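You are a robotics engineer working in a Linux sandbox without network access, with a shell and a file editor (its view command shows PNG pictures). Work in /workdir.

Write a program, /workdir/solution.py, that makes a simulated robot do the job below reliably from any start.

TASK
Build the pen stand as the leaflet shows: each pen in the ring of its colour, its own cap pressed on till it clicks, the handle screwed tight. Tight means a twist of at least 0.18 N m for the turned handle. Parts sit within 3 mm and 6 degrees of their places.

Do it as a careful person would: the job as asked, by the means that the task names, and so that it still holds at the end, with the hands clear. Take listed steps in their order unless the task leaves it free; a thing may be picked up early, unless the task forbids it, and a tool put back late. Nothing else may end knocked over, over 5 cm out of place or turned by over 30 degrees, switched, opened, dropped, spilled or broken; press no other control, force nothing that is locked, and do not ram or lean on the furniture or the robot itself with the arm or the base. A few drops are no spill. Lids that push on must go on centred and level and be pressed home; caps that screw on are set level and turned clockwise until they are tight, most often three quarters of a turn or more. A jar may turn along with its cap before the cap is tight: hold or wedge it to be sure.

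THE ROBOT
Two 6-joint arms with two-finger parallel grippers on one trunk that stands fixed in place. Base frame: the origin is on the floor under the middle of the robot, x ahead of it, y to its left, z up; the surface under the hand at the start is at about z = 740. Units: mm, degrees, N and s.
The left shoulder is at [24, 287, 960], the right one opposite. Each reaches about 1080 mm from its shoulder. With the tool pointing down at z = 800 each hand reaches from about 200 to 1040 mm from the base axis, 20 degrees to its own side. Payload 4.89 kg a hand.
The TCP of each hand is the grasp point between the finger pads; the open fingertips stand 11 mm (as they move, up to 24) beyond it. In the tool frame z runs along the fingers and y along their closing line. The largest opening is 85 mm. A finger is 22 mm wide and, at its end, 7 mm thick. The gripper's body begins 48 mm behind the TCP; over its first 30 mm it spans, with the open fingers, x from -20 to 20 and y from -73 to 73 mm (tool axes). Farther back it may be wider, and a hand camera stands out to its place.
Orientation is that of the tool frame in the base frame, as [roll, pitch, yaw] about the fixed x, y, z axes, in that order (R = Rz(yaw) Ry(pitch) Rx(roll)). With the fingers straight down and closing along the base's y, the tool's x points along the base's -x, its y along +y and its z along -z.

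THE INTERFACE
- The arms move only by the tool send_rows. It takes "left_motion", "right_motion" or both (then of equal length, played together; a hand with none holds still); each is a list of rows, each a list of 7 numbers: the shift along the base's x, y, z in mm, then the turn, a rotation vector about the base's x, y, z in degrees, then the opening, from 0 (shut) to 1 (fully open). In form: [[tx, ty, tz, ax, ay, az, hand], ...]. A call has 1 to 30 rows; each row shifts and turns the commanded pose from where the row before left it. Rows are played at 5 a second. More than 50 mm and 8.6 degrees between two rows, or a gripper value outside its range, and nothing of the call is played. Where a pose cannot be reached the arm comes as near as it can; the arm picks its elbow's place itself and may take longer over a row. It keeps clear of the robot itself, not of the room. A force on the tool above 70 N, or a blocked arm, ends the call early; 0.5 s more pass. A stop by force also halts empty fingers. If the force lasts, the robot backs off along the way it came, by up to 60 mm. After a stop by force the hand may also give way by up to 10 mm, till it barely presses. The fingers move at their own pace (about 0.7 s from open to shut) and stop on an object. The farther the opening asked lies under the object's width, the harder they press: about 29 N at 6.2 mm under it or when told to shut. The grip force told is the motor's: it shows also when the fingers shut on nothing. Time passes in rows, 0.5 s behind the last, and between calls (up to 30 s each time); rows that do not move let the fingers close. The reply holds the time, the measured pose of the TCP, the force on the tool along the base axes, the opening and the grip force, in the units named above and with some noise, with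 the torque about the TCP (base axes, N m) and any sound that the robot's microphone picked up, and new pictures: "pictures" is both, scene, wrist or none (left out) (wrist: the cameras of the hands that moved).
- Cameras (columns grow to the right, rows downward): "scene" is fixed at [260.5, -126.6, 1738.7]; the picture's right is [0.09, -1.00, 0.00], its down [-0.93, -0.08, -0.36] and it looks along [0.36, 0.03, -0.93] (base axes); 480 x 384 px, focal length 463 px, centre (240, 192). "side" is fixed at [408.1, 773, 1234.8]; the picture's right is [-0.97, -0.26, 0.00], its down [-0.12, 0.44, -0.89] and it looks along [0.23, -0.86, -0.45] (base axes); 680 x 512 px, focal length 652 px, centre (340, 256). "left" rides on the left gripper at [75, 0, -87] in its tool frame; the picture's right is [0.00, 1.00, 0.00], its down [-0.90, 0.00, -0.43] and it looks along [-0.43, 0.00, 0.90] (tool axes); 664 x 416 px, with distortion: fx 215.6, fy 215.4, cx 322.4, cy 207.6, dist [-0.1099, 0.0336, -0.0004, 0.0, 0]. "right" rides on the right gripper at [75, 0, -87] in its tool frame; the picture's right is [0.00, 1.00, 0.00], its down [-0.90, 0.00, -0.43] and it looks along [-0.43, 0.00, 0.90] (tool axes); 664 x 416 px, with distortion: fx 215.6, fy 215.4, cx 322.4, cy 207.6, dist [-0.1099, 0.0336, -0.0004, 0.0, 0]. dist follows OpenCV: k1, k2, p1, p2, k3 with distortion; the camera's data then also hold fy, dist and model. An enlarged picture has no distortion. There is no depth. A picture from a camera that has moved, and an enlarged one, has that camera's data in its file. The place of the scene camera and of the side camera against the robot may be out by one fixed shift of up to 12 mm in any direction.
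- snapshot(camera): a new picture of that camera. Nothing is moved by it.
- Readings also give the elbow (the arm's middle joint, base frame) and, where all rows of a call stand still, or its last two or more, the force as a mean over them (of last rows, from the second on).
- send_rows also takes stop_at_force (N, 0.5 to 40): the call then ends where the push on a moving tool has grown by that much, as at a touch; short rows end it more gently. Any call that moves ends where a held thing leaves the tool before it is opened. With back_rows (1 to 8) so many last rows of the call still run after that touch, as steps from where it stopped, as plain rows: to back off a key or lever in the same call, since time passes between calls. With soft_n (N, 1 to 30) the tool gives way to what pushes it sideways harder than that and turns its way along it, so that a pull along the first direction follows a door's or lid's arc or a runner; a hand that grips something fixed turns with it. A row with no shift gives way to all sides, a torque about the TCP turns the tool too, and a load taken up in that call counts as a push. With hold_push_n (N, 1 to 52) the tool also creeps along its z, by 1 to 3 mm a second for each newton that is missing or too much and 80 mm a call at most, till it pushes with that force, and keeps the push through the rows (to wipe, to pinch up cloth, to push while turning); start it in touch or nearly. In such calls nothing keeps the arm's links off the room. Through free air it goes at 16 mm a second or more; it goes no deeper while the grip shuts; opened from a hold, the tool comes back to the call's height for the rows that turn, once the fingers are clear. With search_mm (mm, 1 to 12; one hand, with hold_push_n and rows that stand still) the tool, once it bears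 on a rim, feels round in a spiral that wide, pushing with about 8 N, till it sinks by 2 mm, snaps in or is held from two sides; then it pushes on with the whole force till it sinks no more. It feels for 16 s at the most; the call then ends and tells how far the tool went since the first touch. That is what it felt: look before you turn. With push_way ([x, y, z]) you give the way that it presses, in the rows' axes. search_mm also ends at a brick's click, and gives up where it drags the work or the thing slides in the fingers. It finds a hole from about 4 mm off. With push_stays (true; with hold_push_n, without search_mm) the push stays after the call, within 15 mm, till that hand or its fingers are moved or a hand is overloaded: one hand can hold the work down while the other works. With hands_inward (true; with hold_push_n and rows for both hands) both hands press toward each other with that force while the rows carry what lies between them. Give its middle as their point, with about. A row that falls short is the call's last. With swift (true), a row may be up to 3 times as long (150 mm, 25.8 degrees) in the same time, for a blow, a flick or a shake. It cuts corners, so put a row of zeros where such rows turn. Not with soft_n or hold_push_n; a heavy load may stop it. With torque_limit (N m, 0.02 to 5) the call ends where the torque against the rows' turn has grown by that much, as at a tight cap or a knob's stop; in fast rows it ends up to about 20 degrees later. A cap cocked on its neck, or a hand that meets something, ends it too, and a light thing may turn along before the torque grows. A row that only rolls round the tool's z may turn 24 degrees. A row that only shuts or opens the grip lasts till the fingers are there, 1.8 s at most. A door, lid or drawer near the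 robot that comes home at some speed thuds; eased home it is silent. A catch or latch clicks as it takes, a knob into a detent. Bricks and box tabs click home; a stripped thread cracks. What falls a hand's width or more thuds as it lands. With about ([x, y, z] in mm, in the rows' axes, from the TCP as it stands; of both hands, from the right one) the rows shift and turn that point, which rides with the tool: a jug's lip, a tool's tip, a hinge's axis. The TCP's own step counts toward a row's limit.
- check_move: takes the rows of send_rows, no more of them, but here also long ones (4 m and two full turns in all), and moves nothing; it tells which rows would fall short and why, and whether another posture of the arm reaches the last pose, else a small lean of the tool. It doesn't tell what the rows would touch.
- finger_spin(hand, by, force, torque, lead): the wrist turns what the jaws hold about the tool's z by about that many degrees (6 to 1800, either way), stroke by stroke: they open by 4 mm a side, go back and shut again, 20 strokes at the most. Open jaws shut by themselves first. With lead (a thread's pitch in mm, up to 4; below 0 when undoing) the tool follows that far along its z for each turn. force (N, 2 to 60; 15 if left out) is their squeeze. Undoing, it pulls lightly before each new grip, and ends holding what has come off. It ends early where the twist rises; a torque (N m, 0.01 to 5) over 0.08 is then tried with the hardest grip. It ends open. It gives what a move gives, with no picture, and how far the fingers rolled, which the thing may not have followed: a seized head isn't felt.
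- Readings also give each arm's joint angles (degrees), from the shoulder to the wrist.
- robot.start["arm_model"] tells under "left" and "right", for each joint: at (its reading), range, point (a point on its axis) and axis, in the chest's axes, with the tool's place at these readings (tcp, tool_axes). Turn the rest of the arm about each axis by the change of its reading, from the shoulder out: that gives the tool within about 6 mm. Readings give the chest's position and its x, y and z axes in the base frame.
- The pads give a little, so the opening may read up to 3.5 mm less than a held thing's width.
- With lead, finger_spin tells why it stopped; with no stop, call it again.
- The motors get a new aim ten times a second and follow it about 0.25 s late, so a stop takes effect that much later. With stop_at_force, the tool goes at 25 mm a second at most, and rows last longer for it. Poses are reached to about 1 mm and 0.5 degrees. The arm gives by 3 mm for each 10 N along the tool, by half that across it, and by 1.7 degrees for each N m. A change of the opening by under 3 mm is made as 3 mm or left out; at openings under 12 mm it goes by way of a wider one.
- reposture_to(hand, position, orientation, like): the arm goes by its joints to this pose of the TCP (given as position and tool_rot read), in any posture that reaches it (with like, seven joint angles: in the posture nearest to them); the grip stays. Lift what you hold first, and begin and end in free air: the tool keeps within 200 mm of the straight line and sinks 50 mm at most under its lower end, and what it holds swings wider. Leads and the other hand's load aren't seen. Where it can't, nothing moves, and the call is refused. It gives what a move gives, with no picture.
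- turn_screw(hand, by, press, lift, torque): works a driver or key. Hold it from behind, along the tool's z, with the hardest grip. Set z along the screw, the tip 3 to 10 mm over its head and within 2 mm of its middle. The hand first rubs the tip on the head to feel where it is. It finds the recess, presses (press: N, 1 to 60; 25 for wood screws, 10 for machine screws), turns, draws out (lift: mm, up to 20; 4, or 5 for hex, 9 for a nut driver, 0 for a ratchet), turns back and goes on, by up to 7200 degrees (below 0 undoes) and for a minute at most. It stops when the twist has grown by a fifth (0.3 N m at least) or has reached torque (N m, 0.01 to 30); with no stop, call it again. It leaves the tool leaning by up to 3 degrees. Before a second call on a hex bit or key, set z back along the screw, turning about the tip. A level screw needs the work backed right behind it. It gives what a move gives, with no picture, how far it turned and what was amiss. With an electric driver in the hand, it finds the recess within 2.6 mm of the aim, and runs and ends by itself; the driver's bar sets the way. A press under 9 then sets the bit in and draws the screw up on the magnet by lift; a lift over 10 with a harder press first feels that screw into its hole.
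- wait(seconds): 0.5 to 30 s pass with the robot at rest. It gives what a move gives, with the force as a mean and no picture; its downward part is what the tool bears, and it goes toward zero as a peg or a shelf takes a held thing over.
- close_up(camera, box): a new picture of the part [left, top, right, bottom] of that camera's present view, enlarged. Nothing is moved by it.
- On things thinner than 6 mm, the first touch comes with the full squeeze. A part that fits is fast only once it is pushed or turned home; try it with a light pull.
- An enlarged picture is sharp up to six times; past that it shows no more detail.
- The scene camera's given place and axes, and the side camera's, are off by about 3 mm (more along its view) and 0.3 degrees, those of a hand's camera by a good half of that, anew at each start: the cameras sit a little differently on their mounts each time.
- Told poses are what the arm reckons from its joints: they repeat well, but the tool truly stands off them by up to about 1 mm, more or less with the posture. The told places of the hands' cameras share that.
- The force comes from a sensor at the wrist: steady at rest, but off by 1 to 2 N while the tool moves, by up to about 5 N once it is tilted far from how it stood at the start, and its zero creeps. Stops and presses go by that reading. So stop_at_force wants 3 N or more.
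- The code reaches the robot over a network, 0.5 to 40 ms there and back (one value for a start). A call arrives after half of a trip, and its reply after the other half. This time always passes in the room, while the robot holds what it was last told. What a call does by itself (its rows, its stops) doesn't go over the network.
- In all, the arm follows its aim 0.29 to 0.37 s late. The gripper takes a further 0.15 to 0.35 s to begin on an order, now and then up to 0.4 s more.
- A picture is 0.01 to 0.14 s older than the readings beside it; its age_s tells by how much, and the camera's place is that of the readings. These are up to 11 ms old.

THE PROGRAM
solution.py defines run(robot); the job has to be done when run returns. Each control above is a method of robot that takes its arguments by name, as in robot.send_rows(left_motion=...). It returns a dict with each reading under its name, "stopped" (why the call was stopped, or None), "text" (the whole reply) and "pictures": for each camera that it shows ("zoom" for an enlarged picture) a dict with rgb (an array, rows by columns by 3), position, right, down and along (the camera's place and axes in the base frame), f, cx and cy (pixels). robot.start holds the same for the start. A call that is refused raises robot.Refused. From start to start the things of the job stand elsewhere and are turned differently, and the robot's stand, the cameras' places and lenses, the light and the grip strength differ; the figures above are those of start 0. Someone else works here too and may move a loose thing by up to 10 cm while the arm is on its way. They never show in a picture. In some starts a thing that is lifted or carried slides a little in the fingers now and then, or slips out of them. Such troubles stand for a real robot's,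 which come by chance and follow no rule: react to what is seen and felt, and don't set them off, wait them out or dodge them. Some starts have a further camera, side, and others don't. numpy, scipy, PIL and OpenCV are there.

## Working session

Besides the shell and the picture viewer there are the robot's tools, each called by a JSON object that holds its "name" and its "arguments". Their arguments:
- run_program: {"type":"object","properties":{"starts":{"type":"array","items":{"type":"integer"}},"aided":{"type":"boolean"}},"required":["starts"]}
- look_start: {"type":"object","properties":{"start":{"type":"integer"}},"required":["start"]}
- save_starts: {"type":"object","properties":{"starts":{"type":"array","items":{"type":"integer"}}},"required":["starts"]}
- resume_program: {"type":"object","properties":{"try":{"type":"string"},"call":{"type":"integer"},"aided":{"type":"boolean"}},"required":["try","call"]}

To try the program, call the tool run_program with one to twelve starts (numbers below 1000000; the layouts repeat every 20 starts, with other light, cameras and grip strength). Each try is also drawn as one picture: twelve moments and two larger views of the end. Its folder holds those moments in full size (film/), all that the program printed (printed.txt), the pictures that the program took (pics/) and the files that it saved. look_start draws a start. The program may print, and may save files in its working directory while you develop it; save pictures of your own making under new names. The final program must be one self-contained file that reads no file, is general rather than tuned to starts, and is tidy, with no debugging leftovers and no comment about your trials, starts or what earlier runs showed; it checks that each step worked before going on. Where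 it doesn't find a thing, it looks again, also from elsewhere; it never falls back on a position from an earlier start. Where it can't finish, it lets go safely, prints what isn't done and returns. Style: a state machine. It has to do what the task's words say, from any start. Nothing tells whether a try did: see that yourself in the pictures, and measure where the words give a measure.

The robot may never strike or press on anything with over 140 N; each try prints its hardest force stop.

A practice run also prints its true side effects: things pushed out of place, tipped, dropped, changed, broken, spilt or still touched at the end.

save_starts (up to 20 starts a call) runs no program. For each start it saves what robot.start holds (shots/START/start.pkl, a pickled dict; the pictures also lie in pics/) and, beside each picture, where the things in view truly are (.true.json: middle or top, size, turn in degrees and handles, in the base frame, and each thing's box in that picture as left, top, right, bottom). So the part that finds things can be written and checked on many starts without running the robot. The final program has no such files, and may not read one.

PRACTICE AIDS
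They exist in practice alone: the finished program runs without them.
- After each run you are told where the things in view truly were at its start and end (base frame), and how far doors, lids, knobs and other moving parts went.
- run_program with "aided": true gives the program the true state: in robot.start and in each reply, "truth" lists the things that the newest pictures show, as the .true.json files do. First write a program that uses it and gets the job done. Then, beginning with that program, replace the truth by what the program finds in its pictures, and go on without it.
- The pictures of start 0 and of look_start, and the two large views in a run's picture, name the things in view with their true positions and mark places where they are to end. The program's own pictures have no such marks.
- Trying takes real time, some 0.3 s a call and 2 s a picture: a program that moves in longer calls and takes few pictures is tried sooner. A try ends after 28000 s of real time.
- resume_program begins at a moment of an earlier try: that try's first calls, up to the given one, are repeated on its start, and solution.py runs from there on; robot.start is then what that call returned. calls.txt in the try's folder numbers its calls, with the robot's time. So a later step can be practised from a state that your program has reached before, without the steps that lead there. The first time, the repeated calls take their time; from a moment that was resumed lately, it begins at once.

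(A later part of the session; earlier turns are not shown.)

```bash
cd /workdir; cat src/60_plan.py
```

```text
# ------------------------------------------------------------------ planning

# What it counts against a grip to open less wide, and to have less room about the hand.
SLACK_COSTS = {6.0: 0.0, 4.0: 0.8, 2.5: 2.5, 1.5: 5.0}
ROOM_COSTS = {9.0: 0.0, 5.5: 0.5, 3.5: 1.5, 2.0: 4.0, 1.0: 8.0, 0.0: np.inf}
EASY = 5.0
HARD = 10.0


def backed(pose, distance):
    """A pose of the tool, drawn back along the fingers."""
    return pose[0] - pose[1][:, 2] * distance, pose[1]


def raised(pose, height):
    return pose[0] + UP * height, pose[1]


class Grasp:
    """A way to take a part: the hand's pose, what the fingers span and how far they open."""

    def __init__(self, cost, part, tip, axes, width):
        self.cost, self.part, self.width, self.opening = cost, part, width, width
        self.pose = tip - axes[:, 2] * tip_reach(width), axes

    def lead(self):
        """From how far back the hand comes in along its fingers."""
        return float(np.max((self.pose[0] - self.part.bounds(0)) @ self.pose[1][:, 2])
                     + tip_reach(self.width) + 14)

    def room(self, relief):
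        axes = self.pose[1]
        closing = [hand_pieces(int(round(width)))[side] for side in (0, 1)
                   for width in (self.width, (self.width + self.opening) / 2)]
        points = self.pose[0] + np.vstack([hand_points(self.opening), *closing]) @ axes.T
        room = relief.clearance(points)
        if room and axes[2, 2] > -0.995:
            for distance in np.linspace(0, self.lead(), 5)[1:]:
                room = min(room, relief.clearance(points - axes[:, 2] * distance))
        return room


def top_grasps(part):
    """Grips along a standing part."""
    for yaw, rise in itertools.product(range(-165, 166, 15), (0, 5)):
        axes = frame(part.axis, -heading(float(yaw)))
        tip = part.station(part.shape.grip - rise)
        yield Grasp(abs(yaw) / 90 + rise / 2, part, tip, axes, part.shape.width)


def side_grasps(part):
    """Grips across a part that leave its top end free for the other hand."""
    if abs(part.axis[2]) > 0.85:
        ways = [(0, down, -45 * np.sign(part.axis[2])) for down in heading(np.arange(0, 360, 30))]
    else:
        down = frame(part.axis, -UP)[:, 0]
        ways = [(abs(roll) / 10 + abs(pitch) / 15, turn(part.axis * roll) @ down, pitch)
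                for roll in (0, -8, 8, -16, 16, -25, 25) for pitch in (0, -10, 10, -20, -30)]
    radius = part.shape.radius(part.shape.hold)
    for (cost, down, pitch), flip in itertools.product(ways, (1, -1)):
        z = down * np.cos(np.radians(pitch)) + part.axis * np.sin(np.radians(pitch))
        axes = frame(z, flip * part.axis)
        cost += angle(z, -UP) / 25 + 0.3 * (1 + axes[0, 0])
        for shift, (depth, shallow) in itertools.product(
                (0, 3, -3, 6, -6, 9), ((0.7, 0), (0.45, 0.8), (0.25, 3))):
            tip = part.station(part.shape.hold + shift) + z * depth * radius
            yield Grasp(cost + abs(shift) / 4 + shallow, part, tip, axes, 2 * radius)


def end_grasps(part):
    """Grips on both ends of a short lying part."""
    down = frame(part.axis, -UP)[:, 0]
    for roll, skew, flip, shift, depth in itertools.product(
            (0, -15, 15, -30, 30), (0, -10, 10), (1, -1), (0, -6, 6, -9, 9), (6, 3, 0)):
        z = turn(part.axis * roll) @ down
        axes = frame(z, flip * np.cross(turn(z * skew) @ part.axis, z))
        cost = (1.5 + abs(roll) / 15 + abs(skew) / 6 + abs(shift) / 4 + (6 - depth) / 3
                + 0.3 * (1 + axes[0, 0]))
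        tip = part.centre + z * depth + axes[:, 0] * shift
        yield Grasp(cost, part, tip, axes, np.ptp(part.bounds(0) @ axes[:, 1]))


def grasps(part, shifting):
    """The grips that serve to fit a part, or those that serve to shift it."""
    if part.shape is SLEEVE and part.axis[2] > 0:
        part = part.reversed()
    if part.shape is DISC or part.standing():
        return list(top_grasps(part))
    if part.axis[2] > 0.85:
        return list(side_grasps(part)) if shifting else []
    found = list(side_grasps(part))
    if part.shape is SLEEVE or part.shape is CAP and shifting:
        found += side_grasps(part.reversed())
    if part.shape in (SLEEVE, CAP) and shifting:
        found += end_grasps(part)
    return found


Push = collections.namedtuple("Push", "cost start shift")


def pushes(part, way, distance):
    """Ways to push a lying part along with the shut fingers."""
    leans = [(0, np.eye(3))] + [(tilt / 12, turn(side * tilt)) for tilt in (14, 28)
                                for side in heading(bearing(way) + np.arange(0, 360, 45))]
    behind = np.max((part.centre - part.skin(7)) @ way) + 4
    for (cost, lean), yaw in itertools.product(leans, (0, 90, 180, 270)):
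        axes = lean @ downward(bearing(way) + yaw)
        pads = np.vstack(hand_pieces(0)[:2]) @ axes.T
        tips = pads[pads[:, 2] < pads[:, 2].min() + part.shape.radius(0) + 5]
        middle = np.append(tips.mean(0)[:2], tips[:, 2].min() + 4)
        place = part.centre - middle - way * (behind + np.max((tips - middle) @ way))
        cost += 3 + distance / 50 + 3 * (abs(way @ part.axis) < 0.5) + 0.3 * (1 + axes[0, 0])
        side = np.cross(UP, way) * (np.max((tips - middle) @ np.cross(UP, way)) - 1)
        for aside in (0, 1, -1):
            yield Push(cost + 1.5 * abs(aside), (place + side * aside, axes), way * (distance + 4))


class Planner:
    """Works out poses and ways from what is known of the scene. It moves nothing."""

    MARGIN = 14.0

    def __init__(self, rig, scene):
        self.rig, self.scene = rig, scene

    def park_pose(self, arm):
        """Aside from the work, with the stand in the camera's view."""
        place = self.scene.base.centre + [-10, 280 * arm.side, 215]
        return place, turn(-X * arm.side * 25) @ downward()

    def apart(self, arm, pose):
        """Whether the hand at this pose would be well clear of the other one."""
        other = self.rig.other(arm)
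        mine = pose[0] + arm.body()[::17] @ pose[1].T
        theirs = other.place + other.body()[::17] @ other.axes.T
        return np.linalg.norm(mine[:, None] - theirs, axis=-1).min() > 70

    def lack(self, relief, points):
        """How much higher points have to be to pass safely."""
        return self.MARGIN - float(relief.gaps(points, self.MARGIN).min())

    def cleared(self, arm, pose):
        """A pose, raised as far as it takes to be safe there."""
        relief = self.scene.relief(pose[0], 330, 4.0, self.scene.others())
        return raised(pose, max(self.lack(relief, pose[0] + arm.body() @ pose[1].T), 0))

    def route(self, arm, goal):
        """The corners of a safe way to a pose: up, across and down. None if it is out of reach."""
        if not arm.reaches(goal):
            return None
        start, body = arm.pose, arm.body()
        poses = [start] + arm.way(start, goal, arm.read("joint angles"), 12)[0]
        relief = self.scene.relief([start[0], goal[0]], 330, 4.0, self.scene.others())
        lacks = [(self.lack(relief, place + body @ axes.T), place[2]) for place, axes in poses]
        level = max((lack + z for lack, z in lacks if lack > 0), default=0)
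        turns = [raised(pose, level - pose[0][2]) for pose in (start, goal)
                 if level > pose[0][2] + 1]
        return turns if arm.reaches(*turns, goal) else None

    def look_poses(self, arm, part):
        """Poses for slanting views of a part, the best pair first."""
        others = self.scene.others(part)
        relief = self.scene.relief(part.centre, 420, 3.0, others)
        sights = part.bounds(0)[::5]
        sights = sights[sights[:, 2] >= part.centre[2] - 1]
        hand = self.scene.relief(part.centre, 420, 4.0, others + [part])
        slant = 0.8 if part.shape in (PEN, CAP) else 0.6
        first = bearing(part.axis) if abs(part.axis[2]) < 0.85 else 0.0
        options = []
        for offset in (38, -38, 142, -142, 75, -75, 105, -105):
            way = unit(UP + slant * heading(first + offset))
            cost = (1.2 if part.shape is CAP else 0.6) * (60 < abs(offset) < 120)
            poses = []
            for yaw, distance in itertools.product((0, 80, -80), (155, 185, 220, 260, 300)):
                axes = turn(align(-UP, -way)) @ downward(yaw)
                camera = part.centre + way * distance
                place = camera - axes @ arm.seat[0]
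                if self.lack(hand, place + arm.body() @ axes.T) < 0:
                    lines = sights + (camera - sights) * np.linspace(0.02, 0.8, 50)[:, None, None]
                    hidden = np.mean(relief.gaps(lines).min(0) < 0)
                    poses.append((cost + 4 * hidden + distance / 100 + abs(yaw) / 200, place, axes))
            for total, *pose in sorted(poses, key=lambda p: p[0])[:4]:
                if self.apart(arm, pose) and arm.reaches(raised(pose, 110), pose):
                    options.append((total + 0.4 * way[0], way, tuple(pose)))
                    break
        if len(options) < 2:
            raise Trouble(f"there is no place to look at the {part} from")
        options.sort(key=lambda option: option[0])
        pair = min(itertools.combinations(range(len(options)), 2), key=lambda ij: (
            options[ij[0]][0] + options[ij[1]][0]
            + self.pair_cost(part, options[ij[0]][1], options[ij[1]][1])))
        order = [*pair, *(i for i in range(len(options)) if i not in pair)]
        return [options[i][2] for i in order]

    @staticmethod
    def pair_cost(part, first, second):
        """What counts against two views that are too alike to tell how far the part is."""
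        baseline = length(np.cross(first - second, part.axis))
        both_ends = (first @ part.axis) * (second @ part.axis) < 0
        return 8 * max(0.6 - baseline, 0) + (0 if both_ends or part.shape is not CAP else 0.5)

    def best_grasp(self, part, obstacles, shifting=False, arm=None, good=0.0):
        """The easiest grip on a part, or the first good one, or None."""
        relief = self.scene.relief(part.centre, 260, 1.0, obstacles)
        relief.add_points(np.reshape(part.bumps, (-1, 3)))
        best, least = None, np.inf
        for grasp in sorted(grasps(part, shifting), key=lambda g: g.cost):
            if least <= max(grasp.cost, good):
                break
            option = None
            for slack, extra in SLACK_COSTS.items():
                if grasp.cost + extra < (option.cost if option else least):
                    trial = copy.copy(grasp)
                    trial.opening = grasp.width + 2 * slack
                    trial.cost += extra + ROOM_COSTS[trial.room(relief)]
                    if trial.cost < (option.cost if option else least):
                        option = trial
            if option and (arm is None or arm.reaches(backed(option.pose, 100), option.pose)):
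                best, least = option, option.cost
        return best

    def grasp_cost(self, part, obstacles, shifting=False):
        """How hard a part is to take among these obstacles."""
        obstacles = [p for p in obstacles if p is not part]
        grasp = self.best_grasp(part, obstacles, shifting, good=EASY / 2)
        if grasp is None:
            return np.inf
        spine = part.centre + part.axis * np.linspace(part.shape.top, part.shape.foot, 30)[:, None]
        above = Relief(spine, 10, 1.0, 0.0)
        for other in obstacles:
            above.add_points(other.skin())
        return grasp.cost + 10 * (above.gaps(spine[3:-3], 2.0).min() < 0)

    def best_push(self, part, arm=None):
        """The easiest push that takes a lying part to where it can be gripped, or None."""
        obstacles, options = self.scene.others(part), []
        relief = self.scene.relief(part.centre, 400, 1.0, obstacles)
        relief.add_points(np.reshape(part.bumps, (-1, 3)))
        spine = part.station(np.linspace(part.shape.top + 6, part.shape.foot - 6, 9)[:, None])
        lying = part.shape is not DISC and abs(part.axis[2]) < 0.5
        for way in heading(bearing(part.axis) + np.arange(0, 360, 90)) if lying else ():
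            for distance in (25, 45, 70, 100, 135):
                steps = way * np.linspace(0, distance, 21)[:, None, None]
                if relief.gaps(spine + steps[1:], 5.0).min() < part.shape.radius(0) - 4:
                    break
                after = self.grasp_cost(part.moved(way * distance, np.eye(3)), obstacles, True)
                options += [push._replace(cost=push.cost + after / 2)
                            for push in pushes(part, way, distance) if after < HARD]
                if after < EASY / 2:
                    break
        best, least = None, np.inf
        for cost, (place, axes), shift in sorted(options, key=lambda push: push.cost):
            if cost < least:
                points = hand_points(0) @ axes.T + np.linspace(place, place + shift, 6)[:, None]
                cost += ROOM_COSTS[relief.clearance(np.vstack(points))]
            if cost < least and (arm is None or arm.reaches((place + UP * 100, axes),
                                                            (place + shift, axes))):
                best, least = Push(cost, (place, axes), shift), cost
        return best

    def shift_cost(self, part):
        """How hard a part is to move out of its place, by a grip or else by a push."""
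        cost = self.grasp_cost(part, self.scene.others(), True)
        push = self.best_push(part) if cost >= HARD else None
        return min(cost, push.cost) if push else cost

    def with_stand_full(self):
        """The pens and caps as they will stand, and the other parts as they lie now."""
        full = [self.scene.home(p) for p in self.scene.parts if p.shape is not HANDLE]
        return full, [p for p in self.scene.others(*self.scene.done) if p.shape in (CAP, HANDLE)]

    def hemmed_in(self):
        """The parts that could not be taken well with the stand full, and their neighbours."""
        full, left = self.with_stand_full()
        while True:
            free = [p for p in left if (p.shape is CAP or len(left) == 1)
                    and self.grasp_cost(p, full + left) < EASY]
            if not free:
                break
            left = [p for p in left if p not in free]
        return [p for p in left if p.shape is CAP or self.grasp_cost(p, full) >= EASY
                or any(length(p.centre - q.centre) < 85 for q in left if q is not p)]

    def free_pose(self, arm, part):
        """A pose that sets the load down where it is in no way and easy to take again."""
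        full, lying = self.with_stand_full()
        load, present = arm.held(), self.scene.others(part)
        upright = arm.load.axis[2] > 0.85
        spots = level_grid((-170, -330), (130, 340), 20, TABLE_LEVEL).reshape(-1, 3)
        spots += self.scene.base.centre
        relief = self.scene.relief(spots, 330, 2.0, present)
        options = []
        for spot in spots[(spots[:, 1] - self.scene.base.centre[1]) * arm.side > 0]:
            reach = 14 + (max(p[:, 1].max() for p in part.shape.pieces) if upright
                          else part.shape.foot)
            ground = -relief.gaps(level_grid(spot - reach, spot + reach, 3, 0))
            if np.ptp(ground) < 1 and ground.max() < self.scene.level(TRAY_LEVEL) + 2:
                near = max(170 - length((spot - self.scene.base.centre)[:2]), 0)
                options.append((length(spot - load.centre) + 3 * near, spot[:2], ground.max()))
        level = turn(align(load.axis, -UP if upright else load.axis * [1, 1, 0])) @ arm.axes
        for _, spot, ground in sorted(options, key=lambda option: option[0]):
            for spin in (0, 45, -45, 90, -90):
                axes = turn(UP * spin) @ level
                points = np.vstack([arm.load.skin(), hand_points(arm.width)]) @ axes.T
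                place = np.append(spot - (axes @ arm.load.centre)[:2], ground - points[:, 2].min())
                hand = place + UP * 2 + hand_points(arm.width + 16) @ axes.T
                there = arm.load.moved(place, axes)
                if (relief.clearance(hand) > 5 and arm.reaches(raised((place, axes), 60))
                        and self.grasp_cost(there, [p for p in full + lying if p is not part]
                                            if part.shape in (CAP, HANDLE) else present) < EASY):
                    return place, axes
        raise Trouble(f"there is no free spot for the {part}")

    @staticmethod
    def taking_pose(giver):
        """Where the other hand grips, along the part, what the giver holds out to it."""
        part = giver.held()
        pads = giver.place + hand_pieces(int(round(giver.width)))[0] @ giver.axes.T
        stations = (pads - part.centre) @ part.axis
        aside = np.abs((pads - part.centre) @ np.cross(part.axis, giver.axes[:, 1]))
        station = min(part.shape.grip, stations[aside < part.shape.width / 2 + 12].min() - 2)
        if station < part.shape.grip - 10:
            raise Trouble(f"too little of the {part} is free to take it over")
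        axes = frame(part.axis, giver.axes[:, 1] * -np.sign(giver.axes[0, 1]))
        return backed((part.station(station), axes), tip_reach(part.shape.width))

    def giving_pose(self, giver):
        """Where the giver holds its load out: low over the table, in front of the tray."""
        load, taker, base = giver.load, self.rig.other(giver), self.scene.base.centre
        axes = frame(-UP, Y * giver.side) @ frame(UP + load.axis, load.axis - UP).T
        relief = self.scene.relief(base - X * 190, 420, 4.0, self.scene.others())
        options = []
        for x, y in itertools.product((-190, -160, -220, -130), (0, -50, 50)):
            place = base + [x, y, TABLE_LEVEL] - axes @ load.centre
            part = load.moved(place, axes)
            taking = backed((part.station(load.shape.grip), frame(part.axis, -X)), 24)
            points = np.vstack([place + giver.body() @ axes.T,
                                taking[0] + hand_points(50) @ taking[1].T])
            for extra in (4, 50):
                height = self.lack(relief, points) + extra
                cost = height + abs(x + 190) / 2 + abs(y) / 4
                options.append((cost, raised((place, axes), height), raised(taking, height)))
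        for _, giving, taking in sorted(options, key=lambda option: option[0]):
            if (giver.reaches(raised(giving, 100), giving, backed(giving, 60))
                    and taker.reaches(backed(taking, 70), taking)):
                return giving
        raise Trouble("the hands cannot meet")

    def seat_pose(self, arm, part, yaw):
        """The pose of the hand that has its load at the part's place in the stand."""
        axes = downward(yaw) @ turn(align(arm.load.axis, UP))
        if arm.load.mark is not None:
            spin = wrap(self.scene.base.phase - bearing(axes @ arm.load.mark), RING_STEP)
            axes = turn(UP * spin) @ axes
        return self.scene.home(part).centre - axes @ arm.load.centre, axes

    def seat_yaw(self, arm, part):
        """The yaw of the hand that leaves it most room at the part's place."""
        around = [p for p in self.scene.others() if p.colour != part.colour or p.shape is not PEN]
        relief = self.scene.relief(self.scene.base.centre, 300, 1.5, around)
        best, least = None, np.inf
        for yaw in sorted(range(-120, 121, 10), key=abs):
            pose = self.seat_pose(arm, part, yaw)
            points = pose[0] + np.vstack([hand_points(arm.width + w) for w in (0, 12)]) @ pose[1].T
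            cost = abs(yaw) / 120 + ROOM_COSTS[relief.clearance(points)]
            if cost < least and arm.reaches(raised(pose, 120), pose):
                best, least = yaw, cost
        if best is None:
            raise Trouble(f"the hand has no room at the place of the {part}")
        return best
```

```bash
cd /workdir; cat src/70_job.py
```

```text
# ------------------------------------------------------------------ the job

class Job:
    """The state machine. Each state is a method that gives the next one, or None at the end."""

    TRIES_A_PART = 6
    TRIES_IN_ALL = 20
    SHIFTS_A_PART = 3

    def __init__(self, robot):
        self.rig = Rig(robot)
        self.scene = None
        self.planner = None
        self.part = None        # the part that is being dealt with
        self.arm = None         # the arm that deals with it
        self.grasp = None
        self.push = None
        self.shifting = False   # whether the part is only being moved out of the way
        self.crowded = True     # whether parts may still have to be moved out of the way
        self.doubted = False    # whether a last look has failed to show the part
        self.troubles = collections.Counter()
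        self.shifts = collections.Counter()

    def run(self):
        state = self.find_base
        while state is not None:
            try:
                state = state()
            except Trouble as trouble:
                print(f"{state.__name__}: {trouble}")
                self.troubles[self.part] += 1
                worn_out = (self.troubles[self.part] >= self.TRIES_A_PART
                            or self.troubles.total() >= self.TRIES_IN_ALL)
                state = self.give_up if worn_out else self.recover

    # Moves and looks that the states share.

    def travel(self, arm, pose, detour=True):
        """Goes to a pose by a safe way, if need be by way of the parking place."""
        turns = self.planner.route(arm, pose)
        if turns and length((turns[-1][0] - pose[0])[:2]) < 1:
            self.rig.move(arm, *turns)
            self.rig.move(arm, pose, step=5, stop_at_force=10)
        elif turns is not None:
            self.rig.move(arm, *turns, pose)
        elif detour:
            self.travel(arm, self.planner.park_pose(arm), False)
            self.travel(arm, pose, False)
        else:
            raise Trouble(f"the {arm.name} arm has no way to {np.rint(pose[0])}")

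    def draw_back(self, arm, distance):
        """Draws the hand back along its fingers, or else upwards, or else towards the robot."""
        poses = [backed(arm.pose, distance), raised(arm.pose, distance)]
        poses += [(place - X * distance / 2, axes) for place, axes in poses]
        pose = next(filter(arm.reaches, poses), None)
        if pose is not None:
            self.rig.move(arm, pose, step=15)

    def parked(self, arm):
        place, axes = self.planner.park_pose(arm)
        return length(arm.place - place) < 8 and length(turn_of(arm.axes @ axes.T)) < 4

    def park(self, arm):
        if not self.parked(arm):
            self.travel(arm, self.planner.park_pose(arm))

    def use(self, arm):
        """Makes way for an arm."""
        self.arm = arm
        self.park(self.rig.other(arm))

    def look_with_both(self, points):
        """Close views from both hands; neither shows the other's fingers."""
        views = []
        for arm in (self.arm, self.rig.other(self.arm)):
            other = self.rig.other(arm)
            views.append(self.rig.close_up(arm, points))
            views[-1].leave_out_hand(*other.pose, other.width)
        return views

    def look_at_stand(self, *parts):
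        """Views of the stand and of parts over it. The base is measured anew in them."""
        scene = self.scene
        for _ in range(2):
            views = self.look_with_both(np.vstack([scene.base.corners(),
                                                   *(part.bounds(14) for part in parts),
                                                   *(part.bounds(4) for part in scene.done)]))
            if scene.track_base(views, list(parts)) or scene.stand_shows(views):
                return views
            scene.seek_base([self.rig.picture(arm) for arm in self.rig.arms])
        raise Trouble("the stand is not seen in its place")

    def looks(self, part, border):
        """Gathers close views of a part from other sides. Yields all so far, from two on."""
        self.arm.opening, views = 1.0, []
        for pose in self.planner.look_poses(self.arm, part):
            if len(views) < 4 and self.planner.route(self.arm, pose) is not None:
                self.travel(self.arm, pose)
                views.append(self.rig.close_up(self.arm, part.bounds(border)))
                if len(views) > 1:
                    yield views

    def measure_load(self, views):
        """Corrects what is known of how the part sits in the fingers."""
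        arm, best = self.arm, None
        guess = arm.held()
        for slid in (0, 8, -8, 16):
            start = guess.at(guess.centre + arm.axes[:, 2] * slid, guess.axis)
            found = start.fitted(views, (5, 0.5, 5), (1, 8), arm.axes, self.scene.done)
            if found.quality() > (best.quality() + 0.05 if best else 0.35):
                best = found
        if best is not None:
            arm.take(best)

    def check_grip(self, arm, width):
        if abs(arm.width - width + 0.5) > 3.5:
            raise Trouble(f"the fingers span {arm.width:.1f} mm, not the {self.part}")

    def unload(self, arm):
        """Notes that the part no longer rides with the hand."""
        if arm.load is not None:
            self.part.take_pose(arm.held())
            self.part.held, arm.load = False, None

    def let_go(self, arm, slack=6.0):
        """Opens the fingers and draws them back from what they held."""
        self.unload(arm)
        self.rig.grip(arm, arm.width + 2 * slack)
        self.draw_back(arm, 38)

    # The states.

    def find_base(self):
        """Seeks the coloured rings, if need be from other places."""
        for place in (None, (520, 230), (700, 230), (600, 420)):
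            for arm in self.rig.arms if place else ():
                self.rig.move(arm, (np.array([place[0], place[1] * arm.side, 1080.0]), downward()))
            overview = self.rig.call("snapshot", camera="scene")["pictures"]["scene"]
            views = [*map(self.rig.picture, self.rig.arms), View(overview, Eye())]
            score, centre, phase = max((spot_base(view, TABLE_HEIGHT - TABLE_LEVEL)
                                        for view in views), key=lambda found: found[0])
            if score > RINGS_SCORE:
                self.scene = Scene(Base(centre, phase))
                self.planner = Planner(self.rig, self.scene)
                return self.calibrate
        raise Trouble("the base is nowhere to be seen")

    def calibrate(self):
        """Each hand looks at the rings from several sides, which corrects its camera."""
        rough, bases = self.scene.base, []
        for arm in self.rig.arms:
            self.use(arm)
            arm.eye, views = Eye(), []
            for yaw, lean, distance in ((-80, (0, 0), 160), (0, (0, 25), 180), (80, (0, 0), 250),
                                        (80, (0, 0), 160), (0, (-25, 0), 180), (0, (25, 0), 180)):
                axes = turn([-arm.side * lean[0], -lean[1], 0]) @ downward(yaw * arm.side)
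                pose = backed((rough.centre, axes), distance)
                if arm.reaches(pose):
                    self.travel(arm, pose)
                    views.append(self.rig.close_up(arm, rough.corners()))
            base = rough.fitted(views, calibrate=True) if len(views) > 2 else None
            if base is None:
                raise Trouble("the rings of the base cannot be made out")
            colours = np.median([base.ring_colours(view) for view in views], axis=0)
            self.scene.ring_names, arm.eye.gains = name_rings(colours)
            bases.append(base)
        self.scene.base = Base(np.mean([b.centre for b in bases], axis=0), bases[0].phase)
        for arm, base in zip(self.rig.arms, bases):
            arm.eye.offset = self.scene.base.centre - base.centre
        return self.survey

    def sweep(self, spots):
        """Whole pictures from both hands, from spots (x, y, yaw) given about the base."""
        views = []
        for arm in (self.arm, self.rig.other(self.arm)):
            self.use(arm)
            arm.opening = 1.0
            for x, y, yaw in spots:
                place = self.scene.base.centre + [x, y * arm.side, 170]
                pose = self.planner.cleared(arm, (place, downward(yaw * arm.side)))
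                if self.planner.route(arm, pose) is not None:
                    self.travel(arm, pose)
                    views.append(self.rig.picture(arm))
            self.park(arm)
            views.append(self.rig.picture(arm))
        return views

    def survey(self):
        """Finds the tray, the leaflet and every part that is not yet in its place."""
        scene, views = self.scene, []
        self.park(self.arm)
        self.look_at_stand()
        for spots in (((-150, 190, -90), (90, 190, -90), (60, 140, 0), (60, 320, 0)),
                      ((-110, 400, 0), (-120, 60, 0), (90, 40, 0), (90, 400, -90))):
            views += self.sweep(spots)
            missed = scene.update(views)
            for arm in self.rig.arms:
                arm.walls = scene.walls()
            if not missed:
                break
        for part in scene.loose():
            if part in scene.seated and scene.sits_at_home(part):
                scene.build_in(part)
        self.crowded = True
        return self.choose

    def choose(self):
        """Takes the next part in the leaflet's order, unless one has to be shifted first."""
        scene, planner = self.scene, self.planner
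        due = scene.due()
        if not due:
            return self.final_check
        due.sort(key=lambda p: (self.worry(p), p is not self.part))
        self.part, self.shifting, self.doubted = due[0], False, False
        due = [p for p in due if p.centre is not None]
        if not due:
            raise Trouble(f"the {self.part} is nowhere to be seen")
        if self.crowded and due[0].shape not in (CAP, HANDLE):
            hemmed = [p for p in planner.hemmed_in() if self.shifts[p] < self.SHIFTS_A_PART]
            self.crowded = bool(hemmed)
            if self.choose_to_shift(hemmed, 1.5 * EASY):
                return self.inspect
        costs = {}
        for part in due:
            costs[part] = planner.grasp_cost(part, scene.others()) + self.worry(part)
            if costs[part] < EASY:
                break
        self.part = min(costs, key=costs.get)
        if costs[self.part] >= EASY + self.worry(self.part):
            near = [p for p in scene.others(*scene.done)
                    if self.shifts[p] < self.SHIFTS_A_PART and not p.standing()
                    and any(p is q or length(p.centre - q.centre) < 90 for q in due)]
            self.choose_to_shift(near, costs[self.part] - 2)
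        return self.inspect

    def worry(self, part):
        """What counts against a part that has given trouble more than once."""
        return 2 * max(self.troubles[part] - 1, 0)

    def choose_to_shift(self, parts, limit):
        costs = {part: self.planner.shift_cost(part) for part in parts}
        if costs and min(costs.values()) < limit:
            self.part, self.shifting = min(costs, key=costs.get), True
        return self.shifting

    def inspect(self):
        """Looks closely at the part and its neighbours."""
        scene, part = self.scene, self.part
        left, right = self.rig.arms
        self.use(left if part.centre[1] > scene.base.centre[1] else right)
        seen = False
        for views in self.looks(part, {DISC: 62, PEN: 40}.get(part.shape, 30)):
            seen = scene.study(part, views)
            if seen and part.orient(views):
                break
        if not seen:
            part.misses.append(part.centre)
            raise Trouble(f"the {part} is not where it was seen")
        return self.plan

    def plan(self):
        """Takes the easiest of a grip to fit the part, a grip to shift it, and a push."""
        part, planner, others = self.part, self.planner, self.scene.others(self.part)
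        least, state = np.inf, None
        for shifting in (self.shifting, True)[self.shifting:]:
            grasp = planner.best_grasp(part, others, shifting, self.arm) if least >= HARD else None
            if grasp and grasp.cost < least - 2:
                self.grasp, self.shifting, least, state = grasp, shifting, grasp.cost, self.pick
        if least >= HARD and self.shifts[part] < 2 * self.SHIFTS_A_PART:
            self.push = planner.best_push(part, self.arm)
            if self.push and self.push.cost < least:
                state = self.nudge
        if state is None:
            part.bumps.clear()
            raise Trouble(f"the fingers have no room at the {part}")
        return state

    def nudge(self):
        """Pushes the part along with the shut fingers."""
        arm, part, (place, axes) = self.arm, self.part, self.push.start
        arm.opening = 0.0
        self.shifts[part] += 1
        self.travel(arm, (place + UP * 30, axes))
        if self.rig.feel(arm, (place, axes)) and arm.place[2] > place[2] + 3:
            part.bumps.extend(arm.place + fingertips(0) @ arm.axes.T)
            raise Trouble(f"the fingers met something behind the {part}")
        self.rig.feel(arm, (arm.place + self.push.shift + UP, axes))
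        way = unit(self.push.shift)
        part.centre, part.bumps = part.centre + way * max((arm.place - place) @ way - 4, 0), []
        self.rig.move(arm, (arm.place - way * 3, axes), (arm.place - way * 3 + UP * 35, axes))
        return self.choose

    def pick(self):
        """Has a last look, feels its way down, grips and lifts."""
        arm, part, grasp = self.arm, self.part, self.grasp
        arm.opening, self.rig.clicked = grasp.opening / FULL_WIDTH, False
        self.travel(arm, backed(grasp.pose, grasp.lead()))
        view = self.rig.close_up(arm, part.bounds(15))
        shift = self.scene.shift_of(grasp.part, view)
        if shift is None and not self.doubted:
            self.doubted = True
            return self.inspect
        shift = np.zeros(3) if shift is None else shift
        place, axes = grasp.pose[0] + shift, grasp.pose[1]
        if self.rig.feel(arm, (place, axes)):
            if (place - arm.place) @ axes[:, 2] > 3.5:
                part.bumps.extend(arm.place + fingertips(arm.width) @ arm.axes.T)
                raise Trouble(f"the fingers met something on their way to the {part}")
            self.rig.move(arm, backed(arm.pose, 1.5))
        self.rig.grip(arm, 0)
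        self.check_grip(arm, grasp.width)
        arm.take(grasp.part.moved(shift, np.eye(3)), between_pads=True)
        part.held, part.bumps = True, []
        if part.shape in (CAP, HANDLE) and self.scene.sits_at_home(part):
            return self.press if part.shape is CAP else self.screw
        way = -part.axis if part.standing() else UP
        self.rig.move(arm, (arm.place + way * 32, arm.axes), step=12)
        self.check_grip(arm, grasp.width)
        return self.set_aside if self.shifting else self.onward()

    def onward(self):
        """The state that takes the load on towards its place."""
        return self.insert if self.arm.load.axis[2] > 0.85 else self.hand_over

    def set_aside(self):
        """Sets the part down on a free spot."""
        arm = self.arm
        pose = self.planner.free_pose(arm, self.part)
        self.travel(arm, raised(pose, 16))
        self.rig.feel(arm, raised(pose, -5), 4)
        self.let_go(arm)
        self.shifts[self.part] += 1
        return self.choose

    def hand_over(self):
        """Passes a part that was lying to the other hand, which takes it by its top end."""
        giver, part = self.arm, self.part
        taker = self.rig.other(giver)
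        self.travel(giver, self.planner.giving_pose(giver))
        taker.opening = (part.shape.width + 18) / FULL_WIDTH
        self.travel(taker, backed(self.planner.taking_pose(giver), 65))
        views = self.look_with_both(giver.held().bounds(16))
        self.measure_load(views)
        hollow = giver.held().hollowness(views, -1) if part.shape is CAP else None
        if hollow is not None and hollow > HOLLOW:
            giver.load, self.shifting = giver.load.reversed(), True
            raise Trouble(f"the {part} is the wrong way round")
        pose = self.planner.taking_pose(giver)
        self.rig.move(taker, backed(pose, part.shape.grip - part.shape.top + 8))
        if self.rig.feel(taker, pose, step=4):
            raise Trouble(f"the fingers met the {part} too early")
        self.rig.grip(taker, 0)
        self.check_grip(taker, part.shape.width)
        taker.take(giver.held(), between_pads=True)
        giver.load, self.arm = None, taker
        self.rig.grip(giver, giver.width + 16)
        self.rig.move(giver, backed(giver.pose, 60), step=20)
        self.park(giver)
        self.check_grip(taker, part.shape.width)
        return self.insert

    def insert(self):
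        """Holds the part over its place, measures both, and lowers it until it is seated."""
        arm, part, planner = self.arm, self.part, self.planner
        shape = part.shape
        yaw = planner.seat_yaw(arm, part)
        tallest = max([ROD_TOP] + [p.shape.seat - p.shape.top for p in self.scene.done])
        hover = tallest + planner.MARGIN + 2 - (shape.seat - shape.foot)
        for _ in range(3):
            self.travel(arm, raised(planner.seat_pose(arm, part, 0), hover))
            before = arm.held()
            self.measure_load(self.look_at_stand(before))
            if angle(before.axis, arm.held().axis) < 5:
                break
        self.check_grip(arm, shape.width)
        seat = planner.seat_pose(arm, part, yaw)
        entry = shape.entry + 7 - (shape.seat - shape.foot)
        self.rig.move(arm, raised(seat, hover))
        self.rig.move(arm, raised(seat, entry), step=20)
        self.lower(seat, 8.0 if shape is HANDLE else 6.0)
        return {DISC: self.turn_disc, CAP: self.press, HANDLE: self.screw}.get(shape, self.release)

    def lower(self, seat, near):
        """Lowers the load to its seat. Where it is blocked, it is tried a little to each side."""
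        arm, shape = self.arm, self.part.shape
        offsets = [np.zeros(3), *(1.7 * heading(np.arange(0, 360, 60))),
                   *(3.6 * heading(np.arange(0, 360, 40)))]
        tried, least, offset = 0, np.inf, offsets[0]
        while True:
            touched = self.rig.feel(arm, (seat[0] + offset - UP * 10, seat[1]), 6)
            self.check_grip(arm, shape.width)
            if not touched:
                raise Trouble(f"the {self.part} finds no seat")
            height = arm.place[2] - seat[0][2]
            if height < near:
                return
            tried = 0 if height < least - 5 and offset.any() else tried + 1
            least = min(least, height)
            guided = shape is PEN and height < DISC_TOP
            if tried >= (7 if guided else len(offsets)):
                if height < 9.5:
                    return
                raise Trouble(f"the {self.part} is blocked {height:.0f} mm above its seat")
            offset = offsets[tried]
            self.rig.move(arm, raised(arm.pose, 3))
            self.rig.move(arm, (seat[0] + offset + UP * (height + 6), seat[1]))

    def turn_disc(self):
        """Turns the seated disc until its holes are over the rings."""
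        arm = self.arm
        for _ in range(3):
            views = self.look_at_stand(arm.held())
            mark, clarity = self.scene.home(self.part).hole_mark(views)
            spin = wrap(self.scene.base.phase - bearing(mark), RING_STEP)
            if clarity < 3 or abs(spin) < 1:
                break
            pose = arm.place, turn(UP * spin) @ arm.axes
            self.rig.move(arm, raised(arm.pose, 3), raised(pose, 3))
            self.rig.feel(arm, raised(pose, -2), 6)
        return self.release

    def press(self):
        """Presses the cap until it clicks: in the fingers, and then if need be with their tips."""
        arm = self.arm
        for force in (17, 21):
            if not self.rig.clicked:
                self.rig.play(arm, arm.still(6), hold_push_n=force)
        if not self.rig.clicked:
            self.let_go(arm)
            self.rig.grip(arm, 0)
            top = self.scene.home(self.part).station(CAP.top)
            self.rig.feel(arm, backed((top, arm.axes), tip_reach(0) - 3), 4)
            self.rig.play(arm, arm.still(8), hold_push_n=35)
        if not self.rig.clicked:
            print(f"the {self.part} was pressed with 35 N, but no click was heard")
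        return self.release

    def screw(self):
        """Starts the thread under a light push, then turns the handle until it is tight."""
        arm = self.arm
        self.rig.play(arm, arm.still(4), hold_push_n=8)
        room = min(165 - arm.read("joint angles")[6], 150)
        self.rig.play(arm, [arm.row(spin=-10 * UP)] * max(int(room / 10), 1),
                      hold_push_n=8, torque_limit=0.15)
        self.unload(arm)
        for _ in range(5):
            reply = self.rig.call("finger_spin", hand=arm.name, by=1800, force=20,
                                  torque=0.24, lead=1)
            arm.opening = arm.width / FULL_WIDTH
            if "rose to the torque" in reply["text"]:
                return self.release
        raise Trouble("the handle does not get tight")

    def release(self):
        """Leaves the part in the stand."""
        self.unload(self.arm)
        self.scene.build_in(self.part)
        self.let_go(self.arm, 5)
        return self.verify

    def verify(self):
        """Looks whether the part has stayed in its place."""
        self.rig.move(self.arm, raised(self.arm.pose, 50))
        if not self.seen_in_place(self.part, self.look_at_stand()):
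            self.scene.done.remove(self.part)
            raise Trouble(f"the {self.part} is not seen in its place")
        print(f"the {self.part} is in its place")
        return self.choose

    def seen_in_place(self, part, views):
        """Whether these views, or else closer ones, show a part at its place."""
        return any(self.scene.in_place(part, some)
                   for some in itertools.chain([views], self.looks(part, 45)))

    def final_check(self):
        """Has a last look at the top parts, which hold all the others, and clears the hands."""
        self.use(self.arm)
        self.park(self.arm)
        views = self.look_at_stand()
        *_, caps, (handle,) = self.scene.steps
        if self.scene.in_place(handle, views):
            unseen = [cap for cap in caps if not self.seen_in_place(cap, views)]
        else:
            unseen = [handle]
        self.park(self.arm)
        print(f"fitted, but not seen at the end: {', '.join(map(str, unseen))}" if unseen
              else "the pen stand is built")

    def free_hands(self):
        """Notes a load that was lost, and draws back and parks the empty hands."""
        for arm in self.rig.arms:
            if arm.load is not None and self.rig.grip(arm, 0) < 5:
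                self.unload(arm)
                self.part.centre = None
        for arm in self.rig.arms:
            if arm.load is None and not self.parked(arm):
                self.rig.grip(arm, max(arm.width + 6, arm.opening * FULL_WIDTH))
                self.draw_back(arm, 45)
                self.park(arm)

    def recover(self):
        """After a trouble, tries again with what is still held or has all looked for anew."""
        if self.scene is None or not self.scene.ring_names:
            return self.find_base
        self.free_hands()
        if self.arm.load is None:
            return self.survey
        self.draw_back(self.arm, 110)
        if self.shifting or self.troubles[self.part] % 3 == 0:
            return self.set_aside
        return self.onward()

    def give_up(self):
        """Sets down what is held, clears the hands and tells what is left."""
        if self.scene is None:
            print("not done: all of the job")
            return
        with contextlib.suppress(Trouble):
            self.free_hands()
            if self.arm.load is not None:
                self.set_aside()
                self.park(self.arm)
        print("not done:", ", ".join(map(str, self.scene.loose())) or "the last check")


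def run(robot):
    Job(robot).run()
```

```bash
cd /workdir; ls runs/028_start30 runs/028_start30/states | head -120; cat runs/028_start30/printed.txt | head -80; cat dev/b.py; cat dev/t26.py
```

```text
runs/028_start30:
calls.txt
dev.txt
film
film.png
log.pkl
pics
printed.txt
solution.py
state.pkl
states
trace.txt

runs/028_start30/states:
104_pick.pkl
109_insert.pkl
120_verify.pkl
123_choose.pkl
127_pick.pkl
133_insert.pkl
135_recover.pkl
139_survey.pkl
161_choose.pkl
165_pick.pkl
171_insert.pkl
180_verify.pkl
183_choose.pkl
188_pick.pkl
193_insert.pkl
201_verify.pkl
204_choose.pkl
208_pick.pkl
214_insert.pkl
222_verify.pkl
225_choose.pkl
230_pick.pkl
235_insert.pkl
241_recover.pkl
245_survey.pkl
267_choose.pkl
271_pick.pkl
27_survey.pkl
282_choose.pkl
286_pick.pkl
292_insert.pkl
298_recover.pkl
302_survey.pkl
324_choose.pkl
328_pick.pkl
333_insert.pkl
339_recover.pkl
343_survey.pkl
365_choose.pkl
369_pick.pkl
374_insert.pkl
382_verify.pkl
385_choose.pkl
390_pick.pkl
396_insert.pkl
404_verify.pkl
407_choose.pkl
412_recover.pkl
415_survey.pkl
437_choose.pkl
445_recover.pkl
448_survey.pkl
470_choose.pkl
474_pick.pkl
479_insert.pkl
487_verify.pkl
490_choose.pkl
498_recover.pkl
501_survey.pkl
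50_choose.pkl
523_choose.pkl
531_recover.pkl
534_survey.pkl
54_pick.pkl
556_choose.pkl
560_pick.pkl
569_choose.pkl
64_choose.pkl
68_pick.pkl
78_choose.pkl
82_pick.pkl
87_insert.pkl
96_verify.pkl
99_choose.pkl
the sleeve is in its place
the disc is in its place
insert: the left arm was stopped: injected drop
the red pen is in its place
the orange pen is in its place
the yellow pen is in its place
insert: the left arm was stopped: injected drop
insert: the left arm was stopped: injected drop
insert: the left arm was stopped: injected drop
the pink pen is in its place
the green pen is in its place
plan: the fingers have no room at the blue pen
inspect: the blue pen is not where it was seen
the purple pen is in its place
inspect: the blue pen is not where it was seen
inspect: the blue pen is not where it was seen
inspect: the blue pen is not where it was seen
not done: blue pen, red cap, orange cap, yellow cap, green cap, blue cap, purple cap, pink cap, handle
"""dev: loads the program's source files as one module"""
import glob,json,pickle,sys,os
_src=''.join(open(f).read() for f in sorted(glob.glob('/workdir/src/*.py')))
os.makedirs('/tmp/ps',exist_ok=True); _fn='/tmp/ps/ps%d.py'%os.getpid(); open(_fn,'w').write(_src)
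exec(compile(_src,_fn,'exec'))
def shot_truth(S):
    T={}
    for f in glob.glob(f'/workdir/shots/{S}/pics/*.true.json'):
        j=json.load(open(f)); L=j if isinstance(j,list) else j.get('things',j)
        for t in L: T[t['name']]=t
    return T
def mont(ims,cols,out='/workdir/v/a.png',w=None,h=None,tags=None):
    w=w or max(i.shape[1] for i in ims); h=h or int(max(i.shape[0]*w/i.shape[1] for i in ims)); o=[]
    for k,i in enumerate(ims):
        if i.ndim==2: i=np.dstack([i]*3)
        if i.dtype!=np.uint8: i=np.uint8(np.clip(i*255.,0,255))
        sc=min(w/i.shape[1],h/i.shape[0]); j=cv2.resize(i,None,fx=sc,fy=sc,interpolation=cv2.INTER_AREA if sc<1 else cv2.INTER_LINEAR)[:h,:w]
        c=np.zeros((h,w,3),np.uint8); c[:j.shape[0],:j.shape[1]]=j
        if tags: cv2.putText(c,str(tags[k]),(4,14),0,.45,(255,255,255),1)
        o.append(c)
    o+=[o[0]*0]*(-len(o)%cols)
    cv2.imwrite(out,np.vstack([np.hstack(o[i:i+cols]) for i in range(0,len(o),cols)])[:,:,::-1])
np.set_printoptions(precision=2,suppress=True,linewidth=170)
def load(run):
    if not os.path.isdir(run): run=sorted(glob.glob(f'/workdir/runs/{run}'))[-1]
    L=pickle.load(open(run+'/log.pkl','rb'))
    for e in L: e['pic']['rgb']=cv2.imdecode(e['pic']['rgb'],-1)
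    return L
def calibrated(run):
    """loads a survey run with calibrated cameras"""
    L=load(run); eyes={n:Eye() for n in ('left','right','scene')}
    for e in L: e['v']=View(e['pic'],eyes[e['cam']])
    _,B,ph=spot_base(L[0]['v'],775); out={}
    for n in ('left','right'):
        vs=[e['v'] for e in L if e['tag']=='cal' and e['cam']==n]
        out[n]=Base(B,ph).fitted(vs,calibrate=True); names,eyes[n].gains=name_rings(np.median([out[n].ring_colours(v) for v in vs],0))
    mid=(out['left'].centre+out['right'].centre)/2
    for n in out: eyes[n].offset=mid-out[n].centre
    for e in L:
        e['v'].correct(); c=e['cam']; st=e['state']
        if c!='scene':
            r,p,y=st[c+'_tool_rot']; e['v'].leave_out_hand(np.array(st[c+'_position'])+eyes[c].offset,turn(UP*y)@turn(Y*p)@turn(X*r),st[c+'_grip_width'])
    return L,eyes,Base(mid,(out['left'].phase+out['right'].phase)/2),out

def paint(v,extra=('brown',)):
    im=np.zeros(v.rgb.shape,np.float32)+v.rgb.mean(-1,keepdims=True)*.25
    pal=dict(RING_RGB,brown=(200,200,200),wood=(90,80,40),white=(0,200,200))
    for c in (*COLOURS,*extra):
        m=v.mask(c)[...,None]; im=im*(1-m)+m*np.minimum(np.array(pal[c])*1.27,255)
    return im.astype(np.uint8)
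def rect(v,o,ex,ey,xr,yr,s=4,grid=10,lab=20):
    xs=np.arange(xr[0]*s,xr[1]*s)/s; ys=np.arange(yr[1]*s,yr[0]*s,-1)/s
    P=np.array(o,float)+xs[None,:,None]*np.array(ex,float)+ys[:,None,None]*np.array(ey,float)
    im=sample(v.rgb,v.project(P)).copy()
    if grid:
        o2=im.copy()
        for x in range(int(np.ceil(xr[0]/grid))*grid,xr[1],grid): cv2.line(o2,(int((x-xr[0])*s),0),(int((x-xr[0])*s),len(ys)),(255,255,255),1)
        for y in range(int(np.ceil(yr[0]/grid))*grid,yr[1],grid): cv2.line(o2,(0,int((yr[1]-y)*s)),(len(xs),int((yr[1]-y)*s)),(255,255,255),1)
        im=cv2.addWeighted(im,.8,o2,.2,0)
        for x in range(int(np.ceil(xr[0]/lab))*lab,xr[1],lab): cv2.putText(im,str(x),(int((x-xr[0])*s)+1,10),0,.35,(0,0,255),1)
        for y in range(int(np.ceil(yr[0]/lab))*lab,yr[1],lab): cv2.putText(im,str(y),(0,int((yr[1]-y)*s)-1),0,.35,(0,0,255),1)
    return im
def stack(ims,out='/workdir/v/a.png'):
    w=max(i.shape[1] for i in ims); cv2.imwrite(out,np.vstack([np.pad(i,((0,3),(0,w-i.shape[1]),(0,0))) for i in ims])[:,:,::-1])

def true_part(t):
    n=t['name']; sh=CAP if 'cap' in n else PEN if 'pen' in n else DISC if 'disc' in n else SLEEVE
    p=Part(sh,n.split()[0] if sh in(CAP,PEN) else 'brown'); k=np.radians(t.get('tilt',0))
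    a=heading(t['yaw']+90.)*np.sin(k)-UP*np.cos(k)
    return p.at(np.array(t['centre'])-(a*2.5 if sh is DISC else 0),a)
def draw(v,parts,im=None,col=(0,255,255)):
    im=v.rgb.copy() if im is None else im
    for p in parts:
        P,_=p.outline(v)
        for u in v.project(P): cv2.circle(im,(int(round(u[0]*8)),int(round(u[1]*8))),6,col,-1,cv2.LINE_AA,3)
    return im

def surveyed(run):
    """loads a run with its calibration"""
    if not os.path.isdir(run): run=sorted(glob.glob(f'/workdir/runs/{run}'))[-1]
    L=load(run); st=pickle.load(open(run+'/state.pkl','rb')); eyes={n:Eye() for n in ('left','right','scene')}
    for n,d in st['eyes'].items(): vars(eyes[n]).update(d)
    for e in L:
        c=e['cam']; s=e['state']; e['v']=View(e['pic'],eyes[c]); e['pose']={}
        for h in('left','right'):
            r,p,y=s[h+'_tool_rot']; e['pose'][h]=np.array(s[h+'_position'])+eyes[h].offset,turn(UP*y)@turn(Y*p)@turn(X*r)
        if c!='scene': e['v'].leave_out_hand(*e['pose'][c],s[c+'_grip_width'])
    sc=Scene(Base(**st['base'])); sc.ring_names=st['names']
    return L,sc,int(run.split('start')[-1]),st
SURVEYS=sorted(glob.glob('/workdir/runs/01[67]_start*'))
Shape.__reduce__=lambda s:s.name.upper()
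def job_at(run,pat,k=-1):
    d=sorted(glob.glob(f'/workdir/runs/{run}'))[-1]
    f=sorted(glob.glob(f'{d}/states/{pat}.pkl'),key=lambda p:int(os.path.basename(p).split('_')[0]))[k]
    return pickle.load(open(f,'rb'))[0],int(os.path.basename(f).split('_')[0])
def view_of(j,e):
    j.rig.readings.update(e['state']); a=[a for a in j.rig.arms if a.name==e['cam']][0]
    v=a.view(e['pic']); o=j.rig.other(a); v.leave_out_hand(*o.pose,o.width); v.n=e['n']; return v
def true_of(e,p):
    for t in e['truth'].values():
        if any(k in t['name'] for k in('pen','disc','sleeve')) and str(true_part(t))==str(p): return true_part(t)
def dots(v,p,covers=(),im=None,reach=2):
    im=v.rgb.copy() if im is None else im; pts,nr,scl,out=p.edges(v,reach,covers)
    for q,o in zip(v.project(pts),out): cv2.circle(im,tuple(np.int32(q)),2,(0,255,0) if abs(o)<1 else (255,0,0),-1)
    return im
# offline: surveys and inspections of pens that are out of their racks
from b import *
import time
def err(p,q):
    if p.centre is None: return 'MISSING'
    d,a=length(p.centre-q.centre),angle(p.axis,q.axis); a=min(a,180-a) if abs(q.axis[2])<.3 else a
    return '%.1f/%.0f'%(d,a)+('!!' if d>8 or a>10 else '')
num=lambda p:int(os.path.basename(p).split('_')[0])
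for d in sorted(sum((glob.glob('/workdir/runs/'+g) for g in sys.argv[2:]),[])):
    L=load(d); seen=set(); out=[]
    for f in sorted(glob.glob(d+'/states/*_survey.pkl'),key=num)[1:] if 's' in sys.argv[1] else []:
        j=pickle.load(open(f,'rb'))[0]; n=num(f); sc=j.scene
        E=[e for e in L if e['n']>n]; E=list(itertools.takewhile(lambda e:e['tag'].startswith('survey'),E)); E=[e for e in E if e['pic']['rgb'].shape[1]==664 and e['pic']['f']<230][-10 if len(E)<16 else -20:][:10]
        socks=placed([(x,y,PEN.foot) for x,y in TRAY_SOCKETS],sc.tray)
        odd=[(p,true_of(E[-1],p)) for p in sc.loose() if p.shape is PEN]
        odd=[(p,q) for p,q in odd if np.linalg.norm(socks-q.centre,axis=1).min()>5 and q.centre[2]>700]
        key=tuple((str(p),*np.round(q.centre/5)) for p,q in odd)
        if not odd or key in seen: continue
        seen.add(key)
        for p in sc.parts: p.misses=[]
        t=time.time(); sc.update([view_of(j,e) for e in E])
        bad=[f'{p}:{err(p,true_of(E[-1],p))}' for p in sc.loose() if p.shape is not HANDLE and p not in dict(odd) and true_of(E[-1],p).centre[2]>700 and (p.centre is None or length(p.centre-true_of(E[-1],p).centre)>8)]
        print(d[-11:],'survey',n,*[f'{p.colour}(z{q.centre[2]-775:.0f},a{angle(q.axis,-UP):.0f}) {err(p,q)}' for p,q in odd],'|',*bad,'%.0fs'%(time.time()-t),flush=True)
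    rng=np.random.default_rng(0)
    for f in sorted(glob.glob(d+'/states/*_choose.pkl'),key=num) if 'i' in sys.argv[1] else []:
        j=pickle.load(open(f,'rb'))[0]; n=num(f); sc=j.scene
        E=list(itertools.takewhile(lambda e:e['tag'].startswith('inspect') and e['tag'].endswith('pen'),[e for e in L if e['n']>n]))
        if not E: continue
        p=[p for p in sc.parts if E[0]['tag']=='inspect '+str(p)][0]; q=true_of(E[-1],p)
        socks=placed([(x,y,PEN.foot) for x,y in TRAY_SOCKETS],sc.tray)
        if q.centre[2]<700: continue
        inrack=np.linalg.norm(socks-q.centre,axis=1).min()<5
        if inrack and 'r' not in sys.argv[1]: continue
        e0=err(p,q); V=[view_of(j,e) for e in E]; o=[]
        for k in range(2,len(V)+1):
            r=sc.study(p,V[:k]); s=r and p.orient(V[:k]); o.append(f'{k}:{r},{s} {err(p,q)}')
            if s: break
        print(d[-11:],'inspect',n,p.colour,f'(z{q.centre[2]-775:.0f},a{angle(q.axis,-UP):.0f})',e0,'->',*o,flush=True)
```

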